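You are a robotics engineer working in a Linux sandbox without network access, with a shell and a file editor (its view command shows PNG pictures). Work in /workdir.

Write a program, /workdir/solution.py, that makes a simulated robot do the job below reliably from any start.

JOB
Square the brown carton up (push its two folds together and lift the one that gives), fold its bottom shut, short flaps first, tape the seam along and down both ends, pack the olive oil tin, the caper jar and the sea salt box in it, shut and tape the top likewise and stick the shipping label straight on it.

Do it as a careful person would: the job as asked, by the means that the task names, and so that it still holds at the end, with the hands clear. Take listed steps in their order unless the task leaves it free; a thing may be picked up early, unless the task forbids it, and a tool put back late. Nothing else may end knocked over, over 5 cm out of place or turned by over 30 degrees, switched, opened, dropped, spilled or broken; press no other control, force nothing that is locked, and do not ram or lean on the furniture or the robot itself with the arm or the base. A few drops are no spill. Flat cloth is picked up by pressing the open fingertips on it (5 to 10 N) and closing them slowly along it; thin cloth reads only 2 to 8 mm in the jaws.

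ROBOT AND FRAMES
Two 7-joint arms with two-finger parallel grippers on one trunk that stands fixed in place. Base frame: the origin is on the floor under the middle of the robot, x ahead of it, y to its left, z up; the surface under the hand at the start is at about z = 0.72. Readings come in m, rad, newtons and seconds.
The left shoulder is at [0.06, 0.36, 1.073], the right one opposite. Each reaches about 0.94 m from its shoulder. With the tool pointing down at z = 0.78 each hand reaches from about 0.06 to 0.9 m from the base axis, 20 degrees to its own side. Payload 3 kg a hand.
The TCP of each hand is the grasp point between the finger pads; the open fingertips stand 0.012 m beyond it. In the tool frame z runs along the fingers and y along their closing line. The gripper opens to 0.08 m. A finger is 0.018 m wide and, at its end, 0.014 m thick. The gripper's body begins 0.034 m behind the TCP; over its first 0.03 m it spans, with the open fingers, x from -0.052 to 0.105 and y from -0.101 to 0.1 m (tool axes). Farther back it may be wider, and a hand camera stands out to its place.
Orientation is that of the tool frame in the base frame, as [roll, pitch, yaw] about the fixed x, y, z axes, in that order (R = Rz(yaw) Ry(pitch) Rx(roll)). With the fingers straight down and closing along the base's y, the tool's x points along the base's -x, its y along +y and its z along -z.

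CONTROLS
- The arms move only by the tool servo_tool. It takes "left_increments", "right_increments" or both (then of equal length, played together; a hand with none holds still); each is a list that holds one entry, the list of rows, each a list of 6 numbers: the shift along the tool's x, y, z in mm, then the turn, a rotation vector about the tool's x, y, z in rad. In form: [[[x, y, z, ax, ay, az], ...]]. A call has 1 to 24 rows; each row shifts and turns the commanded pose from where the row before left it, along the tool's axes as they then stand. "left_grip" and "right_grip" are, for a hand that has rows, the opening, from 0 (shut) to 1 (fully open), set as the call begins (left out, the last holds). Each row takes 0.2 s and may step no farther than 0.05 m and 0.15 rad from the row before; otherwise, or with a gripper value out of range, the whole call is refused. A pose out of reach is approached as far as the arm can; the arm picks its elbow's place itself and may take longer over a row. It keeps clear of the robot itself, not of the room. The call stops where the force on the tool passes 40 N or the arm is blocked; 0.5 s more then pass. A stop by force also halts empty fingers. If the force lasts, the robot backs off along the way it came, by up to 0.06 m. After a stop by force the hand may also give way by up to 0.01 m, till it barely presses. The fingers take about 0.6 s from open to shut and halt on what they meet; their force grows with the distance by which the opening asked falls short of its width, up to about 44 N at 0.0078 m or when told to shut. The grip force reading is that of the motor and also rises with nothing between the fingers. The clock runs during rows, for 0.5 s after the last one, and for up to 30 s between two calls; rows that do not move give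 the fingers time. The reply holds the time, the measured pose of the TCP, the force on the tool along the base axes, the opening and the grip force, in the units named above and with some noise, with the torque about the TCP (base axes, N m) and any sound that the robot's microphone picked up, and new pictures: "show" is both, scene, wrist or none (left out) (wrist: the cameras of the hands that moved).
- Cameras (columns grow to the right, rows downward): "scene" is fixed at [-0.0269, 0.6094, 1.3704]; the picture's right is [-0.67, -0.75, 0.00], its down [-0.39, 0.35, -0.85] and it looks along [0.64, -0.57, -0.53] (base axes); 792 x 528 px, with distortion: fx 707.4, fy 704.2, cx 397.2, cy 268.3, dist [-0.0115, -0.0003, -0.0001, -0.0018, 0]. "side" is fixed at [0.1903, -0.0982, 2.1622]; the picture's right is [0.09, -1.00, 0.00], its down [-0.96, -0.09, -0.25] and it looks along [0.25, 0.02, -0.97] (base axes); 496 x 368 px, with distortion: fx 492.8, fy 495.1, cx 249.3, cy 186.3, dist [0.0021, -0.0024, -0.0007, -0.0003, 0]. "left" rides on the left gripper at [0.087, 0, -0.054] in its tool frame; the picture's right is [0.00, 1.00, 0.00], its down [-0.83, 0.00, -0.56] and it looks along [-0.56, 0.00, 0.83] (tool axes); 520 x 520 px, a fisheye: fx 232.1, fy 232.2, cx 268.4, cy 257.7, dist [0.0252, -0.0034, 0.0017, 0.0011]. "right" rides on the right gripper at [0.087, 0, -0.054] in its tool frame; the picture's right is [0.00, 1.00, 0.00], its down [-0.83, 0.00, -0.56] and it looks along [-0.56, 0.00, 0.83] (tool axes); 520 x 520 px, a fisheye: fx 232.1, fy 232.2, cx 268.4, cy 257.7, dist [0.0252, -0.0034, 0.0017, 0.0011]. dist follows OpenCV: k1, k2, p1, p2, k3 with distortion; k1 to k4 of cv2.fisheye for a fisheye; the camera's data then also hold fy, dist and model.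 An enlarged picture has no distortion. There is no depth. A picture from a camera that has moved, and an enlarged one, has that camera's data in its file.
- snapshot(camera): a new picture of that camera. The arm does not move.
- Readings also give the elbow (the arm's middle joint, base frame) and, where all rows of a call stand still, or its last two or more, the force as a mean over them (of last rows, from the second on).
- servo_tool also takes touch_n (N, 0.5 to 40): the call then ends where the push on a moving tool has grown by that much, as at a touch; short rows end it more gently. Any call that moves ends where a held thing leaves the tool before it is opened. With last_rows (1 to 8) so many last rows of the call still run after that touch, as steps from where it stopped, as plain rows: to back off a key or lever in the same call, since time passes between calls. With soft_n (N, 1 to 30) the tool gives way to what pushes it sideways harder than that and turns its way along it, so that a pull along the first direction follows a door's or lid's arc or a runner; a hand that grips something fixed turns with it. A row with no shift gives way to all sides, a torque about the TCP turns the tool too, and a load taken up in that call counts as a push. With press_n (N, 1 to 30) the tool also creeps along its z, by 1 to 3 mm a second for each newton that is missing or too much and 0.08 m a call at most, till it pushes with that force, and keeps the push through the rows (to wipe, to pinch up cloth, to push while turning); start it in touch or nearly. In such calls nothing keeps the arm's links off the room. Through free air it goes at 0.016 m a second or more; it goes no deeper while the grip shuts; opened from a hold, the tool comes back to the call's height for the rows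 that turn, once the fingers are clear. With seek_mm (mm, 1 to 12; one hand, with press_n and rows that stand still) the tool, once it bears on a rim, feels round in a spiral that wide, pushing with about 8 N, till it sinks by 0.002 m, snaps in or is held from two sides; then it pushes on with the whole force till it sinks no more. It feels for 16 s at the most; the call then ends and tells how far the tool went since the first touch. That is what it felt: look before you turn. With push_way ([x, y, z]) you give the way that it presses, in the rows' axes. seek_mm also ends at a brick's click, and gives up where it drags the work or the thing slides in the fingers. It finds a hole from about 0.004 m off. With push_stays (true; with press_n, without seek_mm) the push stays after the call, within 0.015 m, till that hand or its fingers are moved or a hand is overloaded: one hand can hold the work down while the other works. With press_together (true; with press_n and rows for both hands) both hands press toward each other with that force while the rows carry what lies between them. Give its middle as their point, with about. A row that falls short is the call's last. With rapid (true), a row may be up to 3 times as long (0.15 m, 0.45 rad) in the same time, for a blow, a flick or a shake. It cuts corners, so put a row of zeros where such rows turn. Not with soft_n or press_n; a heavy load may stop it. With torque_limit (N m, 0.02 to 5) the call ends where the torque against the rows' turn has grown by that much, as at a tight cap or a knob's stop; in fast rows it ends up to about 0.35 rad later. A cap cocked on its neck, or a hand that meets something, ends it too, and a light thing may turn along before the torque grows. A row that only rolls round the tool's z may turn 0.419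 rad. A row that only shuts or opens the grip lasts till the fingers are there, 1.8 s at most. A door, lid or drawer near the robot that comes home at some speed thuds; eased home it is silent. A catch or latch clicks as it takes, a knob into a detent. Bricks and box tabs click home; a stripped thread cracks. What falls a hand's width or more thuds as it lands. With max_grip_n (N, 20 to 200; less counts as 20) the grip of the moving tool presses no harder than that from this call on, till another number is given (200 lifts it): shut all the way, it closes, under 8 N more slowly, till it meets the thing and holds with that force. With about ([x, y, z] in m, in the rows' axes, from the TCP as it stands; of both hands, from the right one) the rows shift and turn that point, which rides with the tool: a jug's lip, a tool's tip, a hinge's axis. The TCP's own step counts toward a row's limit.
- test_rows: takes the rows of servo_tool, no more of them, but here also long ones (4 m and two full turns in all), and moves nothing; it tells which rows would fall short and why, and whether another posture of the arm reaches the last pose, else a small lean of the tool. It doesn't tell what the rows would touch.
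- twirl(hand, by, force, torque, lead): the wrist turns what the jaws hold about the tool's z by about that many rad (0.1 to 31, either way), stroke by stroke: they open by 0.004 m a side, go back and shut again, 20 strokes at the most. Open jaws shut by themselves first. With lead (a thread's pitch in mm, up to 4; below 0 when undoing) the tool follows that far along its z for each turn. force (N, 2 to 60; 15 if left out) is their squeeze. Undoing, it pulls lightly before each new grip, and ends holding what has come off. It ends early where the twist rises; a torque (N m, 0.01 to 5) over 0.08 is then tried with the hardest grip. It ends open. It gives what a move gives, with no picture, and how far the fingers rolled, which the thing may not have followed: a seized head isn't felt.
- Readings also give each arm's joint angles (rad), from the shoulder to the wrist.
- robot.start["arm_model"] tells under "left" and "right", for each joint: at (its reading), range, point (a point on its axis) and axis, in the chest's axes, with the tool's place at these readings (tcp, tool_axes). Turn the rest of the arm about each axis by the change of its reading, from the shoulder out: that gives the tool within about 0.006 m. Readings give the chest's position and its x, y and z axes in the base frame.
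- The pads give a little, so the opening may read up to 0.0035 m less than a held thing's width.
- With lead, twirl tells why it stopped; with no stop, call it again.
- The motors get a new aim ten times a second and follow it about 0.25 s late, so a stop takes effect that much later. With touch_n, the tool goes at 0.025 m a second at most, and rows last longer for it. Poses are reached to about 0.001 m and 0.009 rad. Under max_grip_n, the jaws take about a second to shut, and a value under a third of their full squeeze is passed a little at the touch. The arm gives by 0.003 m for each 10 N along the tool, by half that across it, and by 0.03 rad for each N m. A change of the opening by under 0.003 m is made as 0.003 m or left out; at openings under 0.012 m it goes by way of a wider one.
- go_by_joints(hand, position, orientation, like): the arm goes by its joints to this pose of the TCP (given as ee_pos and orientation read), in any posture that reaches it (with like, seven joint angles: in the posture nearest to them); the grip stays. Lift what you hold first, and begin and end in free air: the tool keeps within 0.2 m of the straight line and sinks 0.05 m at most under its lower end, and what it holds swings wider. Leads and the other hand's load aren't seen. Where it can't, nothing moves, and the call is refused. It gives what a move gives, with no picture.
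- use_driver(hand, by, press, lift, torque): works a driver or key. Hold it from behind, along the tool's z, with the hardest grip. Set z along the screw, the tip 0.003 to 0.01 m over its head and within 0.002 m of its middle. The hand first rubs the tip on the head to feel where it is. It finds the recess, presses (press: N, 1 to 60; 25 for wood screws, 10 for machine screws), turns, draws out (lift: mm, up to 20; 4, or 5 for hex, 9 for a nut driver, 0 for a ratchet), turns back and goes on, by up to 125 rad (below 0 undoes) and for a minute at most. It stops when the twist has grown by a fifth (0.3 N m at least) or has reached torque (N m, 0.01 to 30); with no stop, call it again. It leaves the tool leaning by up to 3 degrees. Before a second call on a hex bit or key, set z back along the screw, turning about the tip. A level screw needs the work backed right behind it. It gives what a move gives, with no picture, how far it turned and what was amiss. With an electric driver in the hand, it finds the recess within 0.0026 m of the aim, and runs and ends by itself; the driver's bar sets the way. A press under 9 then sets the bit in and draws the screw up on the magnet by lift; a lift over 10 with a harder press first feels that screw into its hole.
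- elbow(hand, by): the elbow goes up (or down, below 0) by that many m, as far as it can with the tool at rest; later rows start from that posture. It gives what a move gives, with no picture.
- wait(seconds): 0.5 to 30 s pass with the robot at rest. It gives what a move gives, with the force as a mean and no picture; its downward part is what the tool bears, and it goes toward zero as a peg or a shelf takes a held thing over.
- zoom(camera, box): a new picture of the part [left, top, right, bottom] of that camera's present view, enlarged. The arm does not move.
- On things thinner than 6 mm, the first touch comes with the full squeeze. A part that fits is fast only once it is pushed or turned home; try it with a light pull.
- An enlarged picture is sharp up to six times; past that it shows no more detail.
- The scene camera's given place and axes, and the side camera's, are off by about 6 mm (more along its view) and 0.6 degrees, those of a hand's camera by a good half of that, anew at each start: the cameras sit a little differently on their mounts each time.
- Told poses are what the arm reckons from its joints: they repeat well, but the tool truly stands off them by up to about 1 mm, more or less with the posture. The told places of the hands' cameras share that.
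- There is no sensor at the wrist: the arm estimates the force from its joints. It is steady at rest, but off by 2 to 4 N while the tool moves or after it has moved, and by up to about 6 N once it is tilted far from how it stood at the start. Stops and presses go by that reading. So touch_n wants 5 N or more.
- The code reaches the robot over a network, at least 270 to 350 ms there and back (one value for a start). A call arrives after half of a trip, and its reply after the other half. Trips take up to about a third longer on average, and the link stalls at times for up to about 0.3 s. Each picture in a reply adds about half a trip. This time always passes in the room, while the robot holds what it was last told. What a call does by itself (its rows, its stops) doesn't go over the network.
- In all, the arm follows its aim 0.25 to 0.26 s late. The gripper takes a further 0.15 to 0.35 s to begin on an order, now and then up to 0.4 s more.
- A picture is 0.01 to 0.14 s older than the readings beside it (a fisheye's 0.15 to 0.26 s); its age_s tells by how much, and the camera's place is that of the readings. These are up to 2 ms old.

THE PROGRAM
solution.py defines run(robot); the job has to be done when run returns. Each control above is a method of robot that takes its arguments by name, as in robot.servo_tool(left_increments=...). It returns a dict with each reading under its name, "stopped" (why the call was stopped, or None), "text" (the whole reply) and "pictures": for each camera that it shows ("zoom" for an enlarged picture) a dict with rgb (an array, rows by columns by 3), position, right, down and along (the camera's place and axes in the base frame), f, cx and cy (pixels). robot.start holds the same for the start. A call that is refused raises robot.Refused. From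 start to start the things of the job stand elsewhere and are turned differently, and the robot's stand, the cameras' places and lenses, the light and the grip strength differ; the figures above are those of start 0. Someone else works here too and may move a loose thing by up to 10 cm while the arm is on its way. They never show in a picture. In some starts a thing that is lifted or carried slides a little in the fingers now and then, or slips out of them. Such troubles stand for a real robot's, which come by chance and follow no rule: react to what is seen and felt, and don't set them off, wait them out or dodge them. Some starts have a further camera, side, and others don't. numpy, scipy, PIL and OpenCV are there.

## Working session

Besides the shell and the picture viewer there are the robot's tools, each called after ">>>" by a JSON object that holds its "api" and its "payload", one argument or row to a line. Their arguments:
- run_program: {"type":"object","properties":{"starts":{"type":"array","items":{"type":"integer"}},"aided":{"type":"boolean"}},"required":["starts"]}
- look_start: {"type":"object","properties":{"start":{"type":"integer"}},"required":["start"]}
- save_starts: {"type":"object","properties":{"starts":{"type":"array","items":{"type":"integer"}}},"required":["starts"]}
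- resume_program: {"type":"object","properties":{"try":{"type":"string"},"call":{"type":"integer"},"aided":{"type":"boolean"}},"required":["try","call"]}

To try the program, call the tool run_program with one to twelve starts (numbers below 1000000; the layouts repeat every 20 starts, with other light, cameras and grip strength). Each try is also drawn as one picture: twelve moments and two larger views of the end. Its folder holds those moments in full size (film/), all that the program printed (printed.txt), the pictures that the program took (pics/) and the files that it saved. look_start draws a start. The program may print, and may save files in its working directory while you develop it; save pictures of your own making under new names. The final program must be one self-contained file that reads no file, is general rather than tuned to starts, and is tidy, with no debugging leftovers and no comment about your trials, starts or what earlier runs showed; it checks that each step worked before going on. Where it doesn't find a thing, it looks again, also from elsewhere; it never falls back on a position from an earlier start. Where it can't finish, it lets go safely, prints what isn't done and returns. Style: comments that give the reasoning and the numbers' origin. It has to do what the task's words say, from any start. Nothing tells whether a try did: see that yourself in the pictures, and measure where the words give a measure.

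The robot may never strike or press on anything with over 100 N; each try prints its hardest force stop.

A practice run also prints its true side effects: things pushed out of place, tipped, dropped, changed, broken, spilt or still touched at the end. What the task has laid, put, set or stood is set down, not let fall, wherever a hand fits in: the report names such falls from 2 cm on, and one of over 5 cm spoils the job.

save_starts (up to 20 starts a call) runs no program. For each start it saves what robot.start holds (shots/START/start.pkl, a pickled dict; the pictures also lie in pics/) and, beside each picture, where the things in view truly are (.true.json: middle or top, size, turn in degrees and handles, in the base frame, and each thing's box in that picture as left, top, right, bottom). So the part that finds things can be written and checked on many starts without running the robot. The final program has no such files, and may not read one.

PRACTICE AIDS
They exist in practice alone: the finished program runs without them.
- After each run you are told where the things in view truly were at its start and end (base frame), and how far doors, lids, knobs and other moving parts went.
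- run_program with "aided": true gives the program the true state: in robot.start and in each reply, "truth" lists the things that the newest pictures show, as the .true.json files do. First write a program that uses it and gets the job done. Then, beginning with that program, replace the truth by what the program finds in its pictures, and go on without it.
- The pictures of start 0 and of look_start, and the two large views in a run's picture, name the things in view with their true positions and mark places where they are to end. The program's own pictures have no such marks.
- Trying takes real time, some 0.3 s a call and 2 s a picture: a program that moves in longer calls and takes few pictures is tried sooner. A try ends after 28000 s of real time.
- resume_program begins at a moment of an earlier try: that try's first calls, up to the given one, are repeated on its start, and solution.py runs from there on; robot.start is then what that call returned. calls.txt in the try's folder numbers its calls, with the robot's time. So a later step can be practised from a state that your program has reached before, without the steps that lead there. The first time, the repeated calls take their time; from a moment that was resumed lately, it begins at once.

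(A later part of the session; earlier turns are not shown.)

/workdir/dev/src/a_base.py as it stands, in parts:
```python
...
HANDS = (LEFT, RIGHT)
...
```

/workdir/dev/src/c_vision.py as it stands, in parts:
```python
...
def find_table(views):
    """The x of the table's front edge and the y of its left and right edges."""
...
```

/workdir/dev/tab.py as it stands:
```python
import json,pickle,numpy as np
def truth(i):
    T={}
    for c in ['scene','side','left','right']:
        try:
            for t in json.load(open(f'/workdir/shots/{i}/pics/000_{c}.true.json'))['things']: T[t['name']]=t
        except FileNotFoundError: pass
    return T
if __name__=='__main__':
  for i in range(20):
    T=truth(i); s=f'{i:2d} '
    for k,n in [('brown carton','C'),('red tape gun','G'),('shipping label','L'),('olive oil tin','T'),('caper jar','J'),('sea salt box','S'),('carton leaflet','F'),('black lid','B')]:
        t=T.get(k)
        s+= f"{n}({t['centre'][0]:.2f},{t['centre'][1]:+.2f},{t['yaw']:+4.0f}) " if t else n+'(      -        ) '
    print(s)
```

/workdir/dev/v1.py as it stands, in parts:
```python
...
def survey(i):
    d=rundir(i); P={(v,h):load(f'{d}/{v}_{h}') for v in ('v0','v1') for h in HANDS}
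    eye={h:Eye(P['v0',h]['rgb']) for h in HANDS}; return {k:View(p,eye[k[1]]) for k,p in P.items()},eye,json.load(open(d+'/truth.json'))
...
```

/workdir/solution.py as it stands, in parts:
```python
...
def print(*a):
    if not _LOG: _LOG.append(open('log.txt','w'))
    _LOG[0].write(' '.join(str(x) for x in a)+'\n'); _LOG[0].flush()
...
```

```bash
cd /workdir; python3 dev/tab.py; dev/M @3 2 520 l1z l2z; cat runs/059_start5/printed.txt | tail -20; ls runs/059_start5
```

```text
 0 C(0.50,-0.02, -61) G(0.56,-0.35, +11) L(0.78,+0.06, -89) T(0.42,+0.19, -87) J(0.76,+0.17,-163) S(0.63,+0.16,+100) F(      -        ) B(0.43,+0.36, -90) 
 1 C(0.52,-0.13,-102) G(      -        ) L(0.71,-0.04, -76) T(0.45,+0.08,-110) J(0.76,+0.09, +89) S(0.61,+0.11, -26) F(      -        ) B(0.43,+0.27, -90) 
 2 C(0.53,-0.03, -72) G(      -        ) L(0.75,+0.07, -87) T(0.48,+0.25,  +9) J(0.59,+0.16, -26) S(0.83,+0.20,+160) F(      -        ) B(      -        ) 
 3 C(0.48,-0.21, -63) G(      -        ) L(0.73,-0.12, -98) T(0.47,+0.11, +25) J(0.48,-0.02,+133) S(0.79,+0.01, -42) F(      -        ) B(      -        ) 
 4 C(0.55,-0.03, -95) G(      -        ) L(0.70,+0.08, -69) T(0.42,+0.14,-178) J(0.36,+0.24,+135) S(0.58,+0.16, -43) F(      -        ) B(0.38,+0.36, -90) 
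 5 C(0.52,-0.12, -90) G(      -        ) L(0.74,-0.04, -90) T(0.42,+0.16, -38) J(0.60,+0.14, -19) S(0.76,+0.09, -99) F(      -        ) B(0.43,+0.27, -90) 
 6 C(0.48,-0.04, -91) G(0.54,-0.37,  +9) L(0.72,-0.04,-111) T(0.47,+0.21,-140) J(0.59,+0.12,+103) S(0.72,+0.19,+168) F(      -        ) B(0.43,+0.36, -90) 
 7 C(0.42,-0.16, -95) G(0.49,-0.52,  +9) L(0.71,-0.05,-113) T(0.40,+0.05,-157) J(0.59,-0.02,-117) S(0.64,+0.08,-107) F(      -        ) B(      -        ) 
 8 C(0.48,-0.05, -98) G(      -        ) L(0.66,-0.01,-108) T(0.33,+0.14,-129) J(0.47,+0.14, -36) S(0.61,+0.12, +12) F(      -        ) B(      -        ) 
 9 C(0.47,-0.23, -90) G(0.50,-0.58, +10) L(0.69,-0.14, -90) T(0.47,+0.07, -24) J(0.40,-0.06,+127) S(0.66,+0.04, +92) F(      -        ) B(      -        ) 
10 C(0.37,-0.02, -97) G(      -        ) L(0.61,-0.01, -85) T(0.32,+0.20, -58) J(0.52,+0.25, +34) S(0.53,+0.13,+140) F(      -        ) B(      -        ) 
11 C(0.54,-0.20, -81) G(0.55,-0.51,  +8) L(0.71,-0.05,-101) T(0.41,+0.06, +41) J(0.68,+0.09, -97) S(0.56,+0.04,-124) F(      -        ) B(      -        ) 
12 C(0.41,-0.11,-105) G(      -        ) L(0.61,+0.02, -97) T(0.45,+0.10,  -6) J(0.64,+0.13,-163) S(0.41,+0.23, +17) F(      -        ) B(      -        ) 
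13 C(0.47,-0.09, -77) G(0.59,-0.42, +11) L(0.70,-0.04, -78) T(0.43,+0.14, +78) J(0.62,+0.17,-176) S(0.52,+0.12, -82) F(      -        ) B(      -        ) 
14 C(0.48,-0.12, -90) G(0.48,-0.46, +11) L(0.67,-0.01, -77) T(0.39,+0.14, -69) J(0.31,-0.00,+151) S(0.62,+0.13, +62) F(0.76,-0.35, -91) B(      -        ) 
15 C(0.55,-0.06,-105) G(      -        ) L(0.75,-0.16, -70) T(0.54,+0.18,-160) J(0.68,+0.10,+161) S(0.84,+0.06,-172) F(      -        ) B(0.48,+0.27, -90) 
16 C(0.45,-0.23, -87) G(      -        ) L(0.67,-0.08,-110) T(0.40,-0.02, -57) J(0.52,-0.05, -48) S(0.55,+0.04, +94) F(      -        ) B(0.38,+0.17, -90) 
17 C(0.49,-0.20,-123) G(0.48,-0.51, +10) L(0.74,-0.06, -85) T(0.38,+0.04,-125) J(0.54,-0.01, +19) S(0.65,+0.04,-102) F(      -        ) B(      -        ) 
18 C(0.42,-0.12, -92) G(      -        ) L(0.65,-0.03, -95) T(0.37,+0.08, +61) J(0.51,+0.09, +38) S(0.62,+0.09,-162) F(0.79,-0.33, -91) B(      -        ) 
19 C(0.55,-0.13, -88) G(0.59,-0.46,  +8) L(0.76,-0.11,-107) T(0.51,+0.08,-105) J(0.62,+0.12,-128) S(0.77,+0.12,+164) F(      -        ) B(      -        ) 
bl.json
bl.png
br.json
br.png
calls.txt
cl.json
cl.png
cr.json
cr.png
d0l.json
d0l.png
d0r.json
d0r.png
d1l.json
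d1l.png
d1r.json
d1r.png
d2l.json
d2l.png
d2r.json
d2r.png
el.json
el.png
er.json
er.png
film
film.png
fl.json
fl.png
fr.json
fr.png
gl.json
gl.png
gr.json
gr.png
hl.json
hl.png
hr.json
hr.png
log.txt
pics
printed.txt
q.txt
solution.py
```

View /tmp/a.jpg

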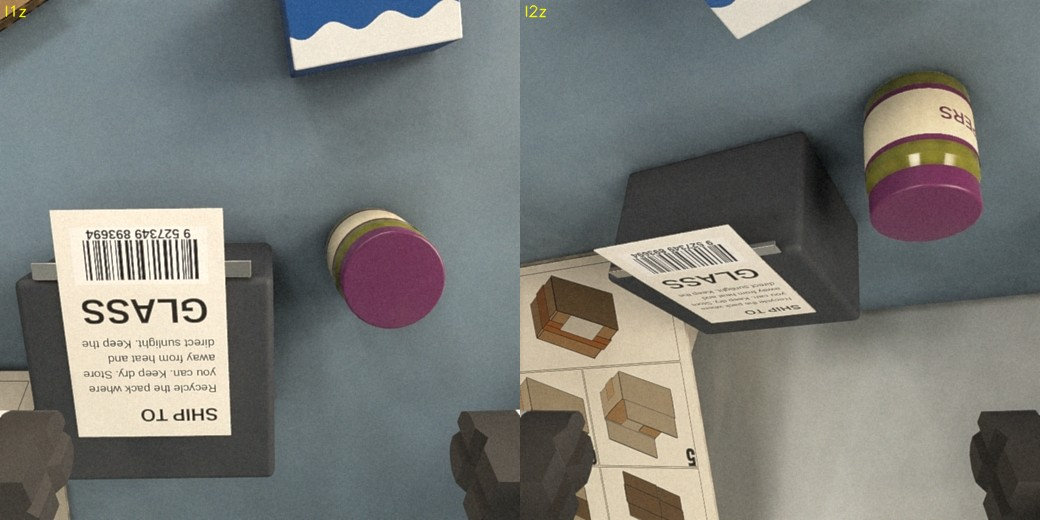

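```bash
cd /workdir; ls runs/002_start2 runs/004_start5 | head -60; dev/M @2 3 400 '*z*' '*leaf*' 2>/dev/null; cat runs/059_start5/log.txt | tail -20 | cut -c1-200
```

```text
runs/002_start2:
calls.txt
film
film.png
gun.png
leafA.png
leafB.png
pics
printed.txt
rz.png
solution.py

runs/004_start5:
a0_scene.json
a0_scene.png
a10_scene.json
a10_scene.png
a20_scene.json
a20_scene.png
a40_scene.json
a40_scene.png
a60_scene.json
a60_scene.png
calls.txt
film
film.png
pics
printed.txt
rel_scene.json
rel_scene.png
solution.py
    pull {'centre': [0.653, -0.045, 0.908], 'yaw': -90.0, 'tilt': 47, 'foot_top_z': [0.868, 0.947]}
    over {'centre': [0.469, -0.165, 0.906], 'yaw': -50.0, 'tilt': 47, 'foot_top_z': [0.866, 0.946]}
#24 lay l p(440,-188,902) e(-1,-1,1) a0.1 F(-0.3,-1.8,-0.9) o0.3
    lay {'centre': [0.468, -0.165, 0.865], 'yaw': -50.0, 'tilt': 47, 'foot_top_z': [0.826, 0.905]}
#28 lay l p(426,-201,871) e(-0,-1,1) a0.3 F(0.4,-3.3,-0.2) o0.3
    lay {'centre': [0.462, -0.171, 0.85], 'yaw': -50.0, 'tilt': 26, 'foot_top_z': [0.825, 0.875]}
#32 lay l p(427,-200,852) e(-1,-1,1) a0.2 F(-0.7,-2.1,0.2) o0.3
    lay {'centre': [0.462, -0.171, 0.841], 'yaw': -50.0, 'tilt': 1, 'foot_top_z': [0.824, 0.857]}
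#36 open l p(427,-200,852) e(-1,-1,1) a0.2 F(-1.0,-2.5,0.6) o12.2
    open {'centre': [0.46, -0.172, 0.839], 'yaw': -50.0, 'tilt': 2, 'foot_top_z': [0.824, 0.854]}
#40 back l p(403,-220,855) e(-1,-1,1) a0.2 F(0.1,-1.4,0.6) o12.2
    back {'centre': [0.456, -0.176, 0.825], 'yaw': -50.0, 'tilt': 0, 'foot_top_z': [0.824, 0.825]}
    away {'centre': [0.456, -0.176, 0.825], 'yaw': -50.0, 'tilt': 0, 'foot_top_z': [0.824, 0.825]}
#51 press l p(484,-152,837) e(-1,-1,3) a0.1 F(0.0,-0.1,7.4) o30.7
    pressed {'centre': [0.456, -0.176, 0.825], 'yaw': -50.0, 'tilt': 0, 'foot_top_z': [0.825, 0.826]}
#57 press l p(455,-176,837) e(-1,-1,3) a0.0 F(-0.5,0.2,6.9) o30.7
    pressed {'centre': [0.456, -0.176, 0.825], 'yaw': -50.0, 'tilt': 0, 'foot_top_z': [0.825, 0.825]}
#63 press l p(433,-195,837) e(-0,-1,3) a0.0 F(-1.9,0.6,7.8) o30.7
    pressed {'centre': [0.456, -0.176, 0.825], 'yaw': -50.0, 'tilt': 0, 'foot_top_z': [0.825, 0.825]}
    end {'centre': [0.456, -0.176, 0.825], 'yaw': -50.0, 'tilt': 0, 'foot_top_z': [0.825, 0.825]}
```

View /tmp/a.jpg

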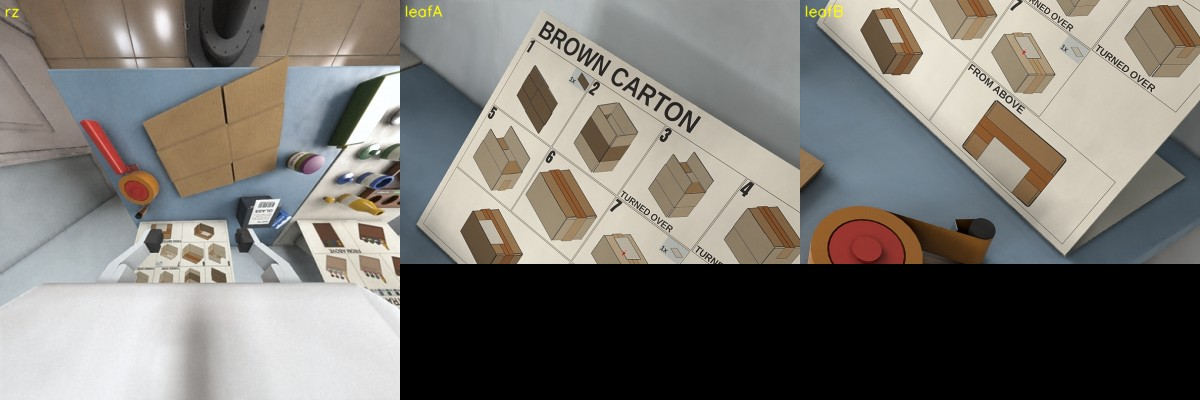

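```bash
cd /workdir; sed -n '/^def main/,$p' runs/040_start5/solution.py; grep -h -i -E "fall|fell|would|reach" runs/03[0-5]*/log.txt runs/04[4-9]*/log.txt runs/05[01]*/log.txt | cut -c1-420 | awk '!s[substr($0,1,60)]++' | head -14; head -5 runs/059_start5/calls.txt | cut -c1-200; grep -h -E "heard" runs/055_start5/log.txt | cut -c1-250 | head; grep -l probe dev/e*.py
```

```text
def main(b):
    tr={}
    for i,(l,r) in enumerate([((0.55,0.10,1.2),(0.55,-0.40,1.2)),((0.62,0.02,1.08),(0.62,-0.36,1.08))]):
        x=b.move(left=(A(*l),DOWN),right=(A(*r),DOWN),hold=2,show='wrist')
        for h in ('left','right'): save(x['pictures'][h],f'v{i}_{h}')
        tr.update(b.truth)
    json.dump(tr,open('truth.json','w'))
    ['right hand out of reach, approached as far as the arm can: row 16 (row 16: joint 4 at its end (1 is at the shoulder); short by 0.006 m and 0.017 rad)', 'heard: rip, rip']
    ['left hand out of reach, approached as far as the arm can: row 1 (row 1: the arm would meet the other arm; short by 0.01 m and 0.07 rad)']
(0.5, -0.2) -15 every row is in reach
(0.5, -0.2) 0 left hand would fall short: row 22, 23 (row 22: the arm would meet the other arm; short by 0.005 m and 0.0 rad; no clear posture reaches the last pose from here; it does with the tool turned by [-0.262, 0.0, 0.0] rad about the base axes)
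(0.5, -0.2) 12 left hand would fall short: row 18, 19, 20, 21, 22, 23 (row 18: the arm would meet the other arm; short by 0.003 m and 0.0 rad; no clear posture reaches the last pose from here; it does with the tool turned by [-0.262, -0.052, 0.0] rad about the base axes)
(0.5, -0.2) 25 left hand would fall short: row 13, 14, 15, 16, 17, 18, 19, 20, 21, 22, 23 (row 13: the arm would meet the other arm; short by 0.006 m and 0.0 rad; no clear posture reaches the last pose from here; it does with the tool turned by [-0.244, -0.105, 0.0] rad about the base axes)
(0.5, -0.2) 45 left hand would fall short: row 8, 9, 10, 11, 12, 13, 14, 15, 16, 17, 18, 19, 20, 21, 22, 23 (row 8: the arm would meet the other arm; short by 0.006 m and 0.0 rad; no clear posture reaches the last pose from here; it does with the tool turned by [0.349, -0.349, 0.175] rad about the base axes)
(0.5, -0.1) -15 every row is in reach
(0.5, -0.1) 0 every row is in reach
(0.5, -0.1) 12 left hand would fall short: row 23 (row 23: the arm would meet the other arm; short by 0.005 m and 0.0 rad; another posture of the arm reaches the last pose)
(0.5, -0.1) 25 left hand would fall short: row 19, 20, 21, 22, 23 (row 19: the arm would meet the other arm; short by 0.006 m and 0.0 rad; another posture of the arm reaches the last pose)
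(0.5, -0.1) 45 left hand would fall short: row 11, 12, 13, 14, 15, 16, 17, 18, 19, 20, 21, 22, 23 (row 11: the arm would meet the other arm; short by 0.006 m and 0.0 rad; another posture of the arm reaches the last pose)
dict_keys(['stopped', 'text', 'left hand would fall short', 'truth', 'pictures'])
    14 ['left hand out of reach, approached as far as the arm can: row 20 (row 20: joint 3, 6 at its end (1 is at the shoulder); short by 0.005 m and 0.052 rad)']
1 3.1 s servo_tool
2 6.0 s servo_tool
3 9.4 s servo_tool
4 12.2 s servo_tool
5 17.9 s servo_tool
    123 ['heard: rip']
    124 ['heard: rip, rip, rip']
    125 ['heard: rip']
    132 ['heard: rip, rip, rip']
    133 ['heard: rip, rip']
    136 ['heard: rip']
    137 ['heard: rip, rip, snap, rip']
    139 ['heard: snap']
dev/e27.py
```

```bash
cd /workdir; cat runs/055_start5/log.txt | cut -c1-170 | tail -75
```

```text
[('olive oil tin', [0.498, -0.181, 0.747], -142.0, 3), ('caper jar', [0.42, -0.244, 0.76], -59.0, 0), ('sea salt box', [0.755, 0.088, 0.74], -99.0, 0)]
#34 grip l p(752,76,752) e(-1,-0,0) a0.0 F(0.2,0.6,-0.3) o53.1
#35 lift l p(752,76,782) e(-1,-1,0) a0.0 F(1.3,-1.1,-2.3) o53.1
   [over] C(526,-250,772) yaw-141.0 tilt90 kbf=90.0 ktf=-79.0 kw=92.8 fbf=90.1 ftf=-76.5 ltf=-0.7 lw=87.2 rbf=89.8 rtf=-1.4 rw=87.2 
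#40 in l p(475,-198,841) e(-1,0,-0) a0.1 F(-1.2,-0.2,-1.4) o53.1
#41 down l p(475,-198,801) e(-1,-0,-0) a0.1 F(-0.5,-0.7,-1.9) o53.1
#42 open l p(475,-198,801) e(-1,-0,-0) a0.4 F(-0.1,0.2,0.2) o60.2
   [packed] C(526,-250,772) yaw-141.0 tilt90 kbf=90.0 ktf=-79.0 kw=92.8 fbf=90.1 ftf=-76.5 ltf=-1.0 lw=87.2 rbf=89.8 rtf=-1.4 rw=87.2 
[('olive oil tin', [0.498, -0.181, 0.747], -142.0, 3), ('caper jar', [0.42, -0.244, 0.76], -59.0, 0), ('sea salt box', [0.484, -0.191, 0.786], -140.0, 3)]
   [loc] C(526,-250,772) yaw-141.0 tilt90 kbf=90.0 ktf=-79.0 kw=92.8 fbf=90.1 ftf=-76.5 ltf=-1.0 lw=87.2 rbf=89.8 rtf=-1.4 rw=87.2 
[ 0.478  -0.1965  0.823 ] 39.0
#52 raise l p(396,-95,868) e(-1,1,0) a0.3 F(3.4,-1.6,-0.6) o60.2
#52 raise r p(561,-298,867) e(1,-0,-0) a0.1 F(1.7,-1.5,2.4) o60.2
   [] C(526,-251,772) yaw-141.0 tilt90 kbf=90.0 ktf=-45.5 kw=92.8 fbf=90.1 ftf=-44.0 lbf=89.7 ltf=-1.0 lw=87.2 rbf=89.8 rtf=-1.4 rw=87.2 
#55 raise l p(422,-128,892) e(-1,1,-0) a0.3 F(0.9,-1.0,0.7) o60.2
#55 raise r p(534,-264,892) e(1,-0,0) a0.2 F(0.4,0.2,4.2) o60.2
   [] C(526,-251,772) yaw-141.0 tilt90 kbf=90.0 ktf=-1.7 kw=92.8 fbf=90.1 ltf=-1.0 lw=87.2 rbf=89.7 rtf=-1.4 rw=87.2 
#58 raise24 l p(439,-149,891) e(-1,1,0) a0.3 F(0.6,0.1,2.0) o60.2
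#58 raise24 r p(517,-244,891) e(1,-0,1) a0.2 F(1.8,-2.3,2.6) o60.2
   [] C(526,-251,772) yaw-141.0 tilt90 kbf=90.0 ktf=22.2 kw=92.8 fbf=90.0 ftf=24.0 ltf=-1.0 lw=87.2 rbf=89.7 rtf=-1.4 rw=87.2 
   [rest] C(526,-251,772) yaw-141.0 tilt90 kbf=90.0 ktf=-2.5 kw=92.8 fbf=90.0 ltf=-1.0 lw=87.2 rbf=89.7 rtf=-1.4 rw=87.2 
   [loc] C(526,-251,772) yaw-141.0 tilt90 kbf=90.0 ktf=-2.5 kw=92.8 fbf=90.0 ltf=-1.0 lw=87.2 rbf=89.7 rtf=-1.4 rw=87.2 
[ 0.4785 -0.197   0.823 ] 39.0
#71 short l p(409,-226,883) e(-2,-0,2) a0.3 F(-1.9,-1.9,3.7) o0.0
   [] C(526,-251,772) yaw-141.0 tilt90 kbf=90.0 ktf=-2.5 kw=92.8 fbf=90.0 ltf=-1.0 lw=87.2 rbf=89.7 rtf=40.0 rw=87.2 
#74 short l p(422,-216,823) e(-1,-0,2) a0.4 F(-0.2,-2.8,3.7) o0.0
   [] C(526,-251,772) yaw-141.0 tilt90 kbf=90.0 ktf=-2.6 kw=92.8 fbf=90.0 ltf=-1.0 lw=87.2 rbf=89.7 rtf=106.1 rw=87.2 
   [rest] C(526,-251,772) yaw-141.0 tilt90 kbf=90.0 ktf=-2.6 kw=92.8 fbf=90.0 ltf=-1.0 lw=87.2 rbf=89.7 rtf=60.4 rw=87.2 
#81 short l p(521,-137,883) e(0,-0,2) a0.4 F(3.0,-1.8,5.2) o0.0
   [] C(526,-251,772) yaw-141.0 tilt90 kbf=90.0 ktf=-2.6 kw=92.8 fbf=90.0 ltf=40.0 lw=87.2 rbf=89.7 rtf=58.1 rw=87.2 
#83 short l p(508,-147,831) e(-1,-1,1) a0.4 F(0.3,-2.4,3.6) o0.0
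   [] C(526,-251,772) yaw-141.0 tilt90 kbf=90.0 ktf=-2.6 kw=92.8 fbf=90.0 ltf=95.7 lw=87.2 rbf=89.7 rtf=58.1 rw=87.2 
   [rest] C(526,-251,772) yaw-141.0 tilt90 kbf=90.0 ktf=-2.6 kw=92.8 fbf=90.0 ltf=50.4 lw=87.2 rbf=89.7 rtf=58.1 rw=87.2 
   [loc] C(526,-251,772) yaw-141.0 tilt90 ktf=-2.6 kw=92.8 fbf=90.0 ltf=50.4 lw=87.2 rbf=89.7 rtf=58.1 rw=87.2 
[ 0.478 -0.197  0.823] 39.0
#92 hold l p(456,-176,831) e(-3,-2,1) a0.5 F(-3.4,-3.6,3.5) o79.7
   [] C(524,-253,772) yaw-140.0 tilt90 kbf=90.0 ktf=-2.6 kw=92.8 fbf=90.0 ltf=92.9 lw=87.2 rbf=89.7 rtf=92.6 rw=87.2 
#96 B38 r p(502,-226,889) e(1,-0,1) a0.3 F(0.3,-2.6,1.8) o60.2
   [] C(524,-253,772) yaw-140.0 tilt90 ktf=-2.6 kw=92.8 fbf=90.0 ftf=38.9 ltf=92.9 lw=87.2 rbf=89.7 rtf=92.5 rw=87.2 
#101 A38 l p(455,-168,889) e(-0,1,1) a0.4 F(0.4,-0.2,3.9) o60.2
   [] C(522,-255,772) yaw-140.0 tilt90 ktf=37.4 kw=90.7 fbf=90.0 ftf=39.1 ltf=86.3 lw=89.3 rbf=89.7 rtf=86.1 rw=89.3 
#103 shut l p(464,-181,838) e(-2,0,1) a0.2 F(1.6,-1.7,7.2) o59.8
#103 shut r p(492,-212,838) e(1,0,1) a0.2 F(-0.9,0.5,8.0) o60.2
#104 slid r p(534,-193,838) e(1,0,1) a0.3 F(-0.2,-1.3,8.9) o60.2
   [one] C(522,-255,772) yaw-140.0 tilt90 ktf=28.0 kw=90.7 fbf=90.0 ftf=90.0 ltf=89.7 lw=89.3 rbf=89.7 rtf=89.7 rw=89.3 
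#109 holdboth l p(434,-221,839) e(-5,-0,6) a0.2 F(-10.4,-0.3,17.6) o79.7
   [loc] C(526,-256,772) yaw-140.0 tilt90 ktf=90.3 kw=90.7 fbf=90.0 ftf=90.3 ltf=90.0 lw=89.3 rbf=89.7 rtf=90.0 rw=89.3 
[ 0.479 -0.202  0.823] 40.0
#117 gun r p(510,-501,752) e(1,-0,1) a0.0 F(0.1,-0.3,1.3) o22.1
#120 work r p(640,-200,1114) e(1,0,0) a0.6 F(-0.4,-1.7,-1.7) o22.1
#121 work r p(669,-45,1001) e(0,1,0) a0.5 F(0.1,-1.3,-3.3) o22.1
#123 on r p(650,-62,951) e(2,1,0) a1.5 F(5.1,2.6,-2.6) o22.4
    123 ['heard: rip']
    124 ['heard: rip, rip, rip']
#125 top r p(568,-130,1012) e(0,0,0) a1.0 F(2.1,0.6,6.4) o22.1
    125 ['heard: rip']
   [] C(526,-256,772) yaw-140.0 tilt90 ktf=90.3 kw=90.7 fbf=90.0 ftf=90.3 ltf=90.0 lw=89.3 rbf=89.7 rtf=90.0 rw=89.3 
#131 side l p(438,-154,840) e(-1,1,6) a0.3 F(-1.1,-0.1,16.2) o79.7
    132 ['heard: rip, rip, rip']
#133 edge r p(356,-309,1012) e(1,-0,1) a0.7 F(1.5,-0.6,4.9) o22.1
    133 ['heard: rip, rip']
#135 round r p(290,-365,959) e(2,-0,-1) a0.2 F(0.6,-0.5,-2.5) o22.1
#136 in r p(296,-359,956) e(0,-1,-1) a1.4 F(-3.0,-5.4,-2.0) o22.1
    136 ['heard: rip']
#137 leg r p(298,-358,915) e(0,-1,-1) a1.2 F(-1.8,-4.1,-2.0) o22.1
    137 ['heard: rip, rip, snap, rip']
[-0.892  0.414  0.44   2.442  0.389  1.806 -0.59 ]
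#138 cut44 r p(312,-347,929) e(1,-1,-1) a0.7 F(-3.4,-2.2,-2.1) o22.1
#139 cut40 r p(320,-340,936) e(1,-2,-1) a1.1 F(-2.4,-3.3,-0.3) o22.1
    139 ['heard: snap']
#140 off r p(303,-354,936) e(1,-0,-1) a0.3 F(0.4,1.1,-3.0) o22.1
   [off] C(526,-256,772) yaw-140.0 tilt90 ktf=90.3 kw=90.7 fbf=90.0 ftf=90.3 ltf=90.0 lw=89.3 rbf=89.7 rtf=90.0 rw=89.3 
#145 joints l p(450,150,1150) e(-0,-0,-0) a0.3 F(1.3,-0.9,-0.7) o79.7
#148 gun down r p(511,-501,753) e(2,-1,2) a0.7 F(-1.4,-1.3,0.1) o22.1
   [end] C(526,-256,772) yaw-140.0 tilt90 ktf=90.3 fbf=90.0 ftf=90.3 ltf=90.0 rbf=89.7 rtf=90.0 rw=89.3 
```

```bash
cd /workdir; for r in 024 042; do echo "## $r"; sed -n '/^def main/,$p' runs/${r}_start5/solution.py | cut -c1-220; cut -c1-170 runs/${r}_start5/log.txt | head -30; done; python3 - <<'E'
import json,glob,sys
sys.path.insert(0,'dev')
from v1 import *
import collections
for i in range(20):
    V,eye,T=survey(i); f,l,r=find_table([V['v0',h] for h in HANDS])
    print(i,'%.3f %.3f'%(f,l),[(k,round(v['centre'][0]-f,2),round(v['centre'][1]-l,3),round(v['foot_top_z'][1]-.72,3)) for k,v in T.items() if 'centre' in v and v['centre'][1]>l and 'foot_top_z' in v and v['centre'][1]-l<0.2 and i<3])
E
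```

```text
## 024
   [stood] C(453,-257,841) yaw0.0 tilt90 kw=117.1 lw=62.9 rw=62.9 
#4 ready l p(290,-203,936) e(-2,0,1) a0.2 F(1.3,-2.6,1.7) o80.0
#4 ready r p(677,-183,935) e(-0,0,1) a0.3 F(1.4,-1.0,0.6) o80.0
#6 short l p(351,-203,932) e(-2,0,1) a0.2 F(-4.3,-1.8,-1.9) o79.4
#6 short r p(618,-183,931) e(2,-0,0) a0.2 F(5.3,0.7,0.2) o79.4
   [] C(483,-265,845) yaw-2.0 tilt90 kw=87.2 ftf=1.3 lbf=30.8 lw=92.8 rbf=27.9 rw=92.8 
#9 short l p(386,-203,888) e(-0,-0,2) a0.4 F(-0.8,-1.4,3.1) o80.0
#9 short r p(583,-182,887) e(1,1,2) a0.5 F(1.4,-2.6,4.8) o80.0
   [] C(480,-266,841) yaw-1.0 tilt90 kw=88.1 ftf=1.1 lbf=85.4 lw=91.9 rbf=85.2 rw=91.9 
#12 short l p(378,-203,860) e(1,0,2) a0.3 F(4.9,-3.1,2.0) o80.0
#12 short r p(590,-182,860) e(-1,1,1) a0.5 F(-2.2,-1.0,5.6) o80.0
   [] C(480,-265,841) yaw-1.0 tilt90 kw=88.6 ftf=0.9 lbf=115.8 lw=91.4 rbf=122.8 rw=91.4 
#15 short l p(361,-203,846) e(1,0,2) a0.2 F(5.6,-3.6,4.3) o80.0
#15 short r p(608,-182,844) e(-1,1,0) a0.4 F(-2.9,-1.4,3.6) o80.0
   [] C(473,-265,841) yaw-2.0 tilt90 kw=93.1 ftf=0.9 lbf=140.8 lw=86.9 rbf=154.0 rw=86.9 
   [free] C(474,-265,841) yaw-3.0 tilt90 kw=92.8 ftf=1.0 lbf=78.2 lw=87.2 rbf=89.1 rw=87.2 
#23 B l p(486,-89,954) e(-1,1,0) a0.1 F(2.8,-2.0,0.9) o60.2
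#23 B r p(475,-296,953) e(-0,0,0) a0.2 F(0.7,-0.6,1.0) o60.2
#24 15 l p(485,-119,955) e(0,2,2) a0.1 F(1.8,3.4,1.5) o60.2
#24 15 r p(478,-267,955) e(1,-1,1) a0.3 F(-0.6,-7.3,2.7) o60.2
   [] C(479,-265,841) yaw-3.0 tilt90 kbf=13.4 kw=90.5 fbf=13.0 ftf=1.0 lbf=78.8 lw=89.5 rbf=85.4 rw=89.5 
  STOP stopped in row 5 (left hand): the force on the tool changed by as much as was asked; the comman
#26 40 l p(488,-122,955) e(0,0,0) a0.0 F(2.3,6.3,2.4) o60.2
#26 40 r p(478,-265,956) e(0,0,0) a0.0 F(-1.4,-6.9,2.0) o60.2
   [] C(480,-264,841) yaw-3.0 tilt90 kbf=16.4 kw=90.3 fbf=14.4 ftf=0.8 lbf=78.7 lw=89.7 rbf=85.4 rw=89.7 
## 042
def main(b):
    k=locate(b,0.892); print(k.o,k.yaw)
    for h,y in (('left',0.1),('right',-0.45)):
        p,R=b.cmd[h]; go(b,h,(A(p[0],p[1],1.08),R))
    go(b,'right',(A(0.55,-0.5,1.1),down(0)))
    shift_by_flap(b,'left',k,Box((0.48,-0.2),40,0.892),1)
    k=locate(b,0.892,'a'); print(k.o,k.yaw)
    fold_long(b,k); k=locate(b,0.892,'b'); print(k.o,k.yaw)
    P=gun_grip(A(0.463,-0.509,0.749)+rot(Z,10)@A(0.007,0,0),10); take_gun(b,P)
    tape(b,k)
    look_end(b,k,-1,'a0'); b.move(left=shift(b.cmd['left'],k.C@A(0.05,0.12,0.1))); look_end(b,k,1,'a1')
   [loc] C(474,-265,841) yaw-3.0 tilt90 kw=92.8 ftf=1.0 lbf=78.2 lw=87.2 rbf=89.1 rw=87.2 
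[ 0.481  -0.1935  0.892 ] -3.0
#8 pinch l p(484,-121,945) e(-0,0,0) a0.2 F(2.1,-2.1,0.5) o3.2
#9 moved l p(434,-144,945) e(-0,1,-1) a0.2 F(1.9,-1.5,-0.6) o3.2
   [loc] C(523,-254,841) yaw40.0 tilt90 kw=92.8 lbf=78.1 lw=87.2 rbf=89.1 rw=87.2 
[ 0.4795 -0.197   0.892 ] 40.0
#17 hold l p(460,-174,898) e(-0,0,0) a0.2 F(0.3,1.0,2.0) o80.0
#20 B38 r p(504,-225,961) e(1,0,3) a0.2 F(0.7,0.0,11.4) o60.2
   [] C(522,-253,841) yaw40.0 tilt90 ktf=2.2 kw=92.8 fbf=36.0 ftf=-0.6 lbf=95.9 lw=87.2 rbf=95.5 rw=87.2 
#25 A38 l p(455,-168,960) e(-1,1,2) a0.1 F(2.3,1.0,6.2) o59.8
   [] C(523,-255,841) yaw40.0 tilt90 kbf=36.4 kw=92.7 fbf=38.0 ftf=1.1 lbf=88.3 lw=87.3 rbf=88.3 rw=87.3 
#27 shut l p(466,-181,907) e(-1,1,1) a0.3 F(2.2,-2.6,7.0) o60.2
#27 shut r p(493,-212,908) e(1,0,2) a0.2 F(0.4,-1.1,8.5) o60.2
   [loc] C(522,-255,841) yaw40.0 tilt90 kbf=46.0 ktf=0.6 kw=92.8 fbf=46.3 ftf=1.2 lbf=88.7 lw=87.2 rbf=88.8 rw=87.2 
[ 0.4785 -0.198   0.892 ] 40.0
#34 gun r p(511,-500,751) e(2,0,0) a0.2 F(0.3,-1.1,2.0) o22.1
#37 work r p(616,-500,1112) e(0,0,0) a0.0 F(0.8,-1.6,-2.5) o22.1
    37 ['right hand out of reach, approached as far as the arm can: row 20 (row 20: the arm is stretched; short by 0.005 m and 0.07 rad)']
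   [abort] C(522,-255,841) yaw40.0 tilt90 kbf=46.0 ktf=0.6 kw=92.8 fbf=46.3 lbf=88.7 lw=87.2 rbf=88.8 rw=87.2 
{'right': array([-0.552,  1.203,  0.215,  0.407,  0.92 ,  2.693,  1.03 ])}
ABORT
0 0.350 0.284 [('blue lid', 0.25, 0.081, 0.025), ('green lid', 0.16, 0.081, 0.025), ('salt pot', 0.25, 0.156, 0.046), ('oil cruet', 0.33, 0.156, 0.095), ('oregano pot', 0.16, 0.156, 0.046), ('yellow stopper', 0.33, 0.081, 0.026), ('black lid', 0.08, 0.081, 0.025), ('pepper pot', 0.08, 0.156, 0.046)]
1 0.344 0.188 [('green lid', 0.17, 0.077, 0.025), ('blue lid', 0.25, 0.077, 0.025), ('black lid', 0.08, 0.077, 0.025), ('oregano pot', 0.17, 0.152, 0.046), ('yellow stopper', 0.34, 0.077, 0.026)]
2 0.390 0.288 []
3 0.344 0.136 []
4 0.294 0.290 []
5 0.344 0.190 []
6 0.350 0.290 []
7 0.302 0.142 []
8 0.244 0.182 []
9 0.300 0.088 []
10 0.244 0.294 []
11 0.296 0.132 []
12 0.250 0.236 []
13 0.340 0.242 []
14 0.250 0.194 []
15 0.404 0.190 []
16 0.300 0.086 []
17 0.302 0.130 []
18 0.248 0.192 []
19 0.398 0.190 []
```

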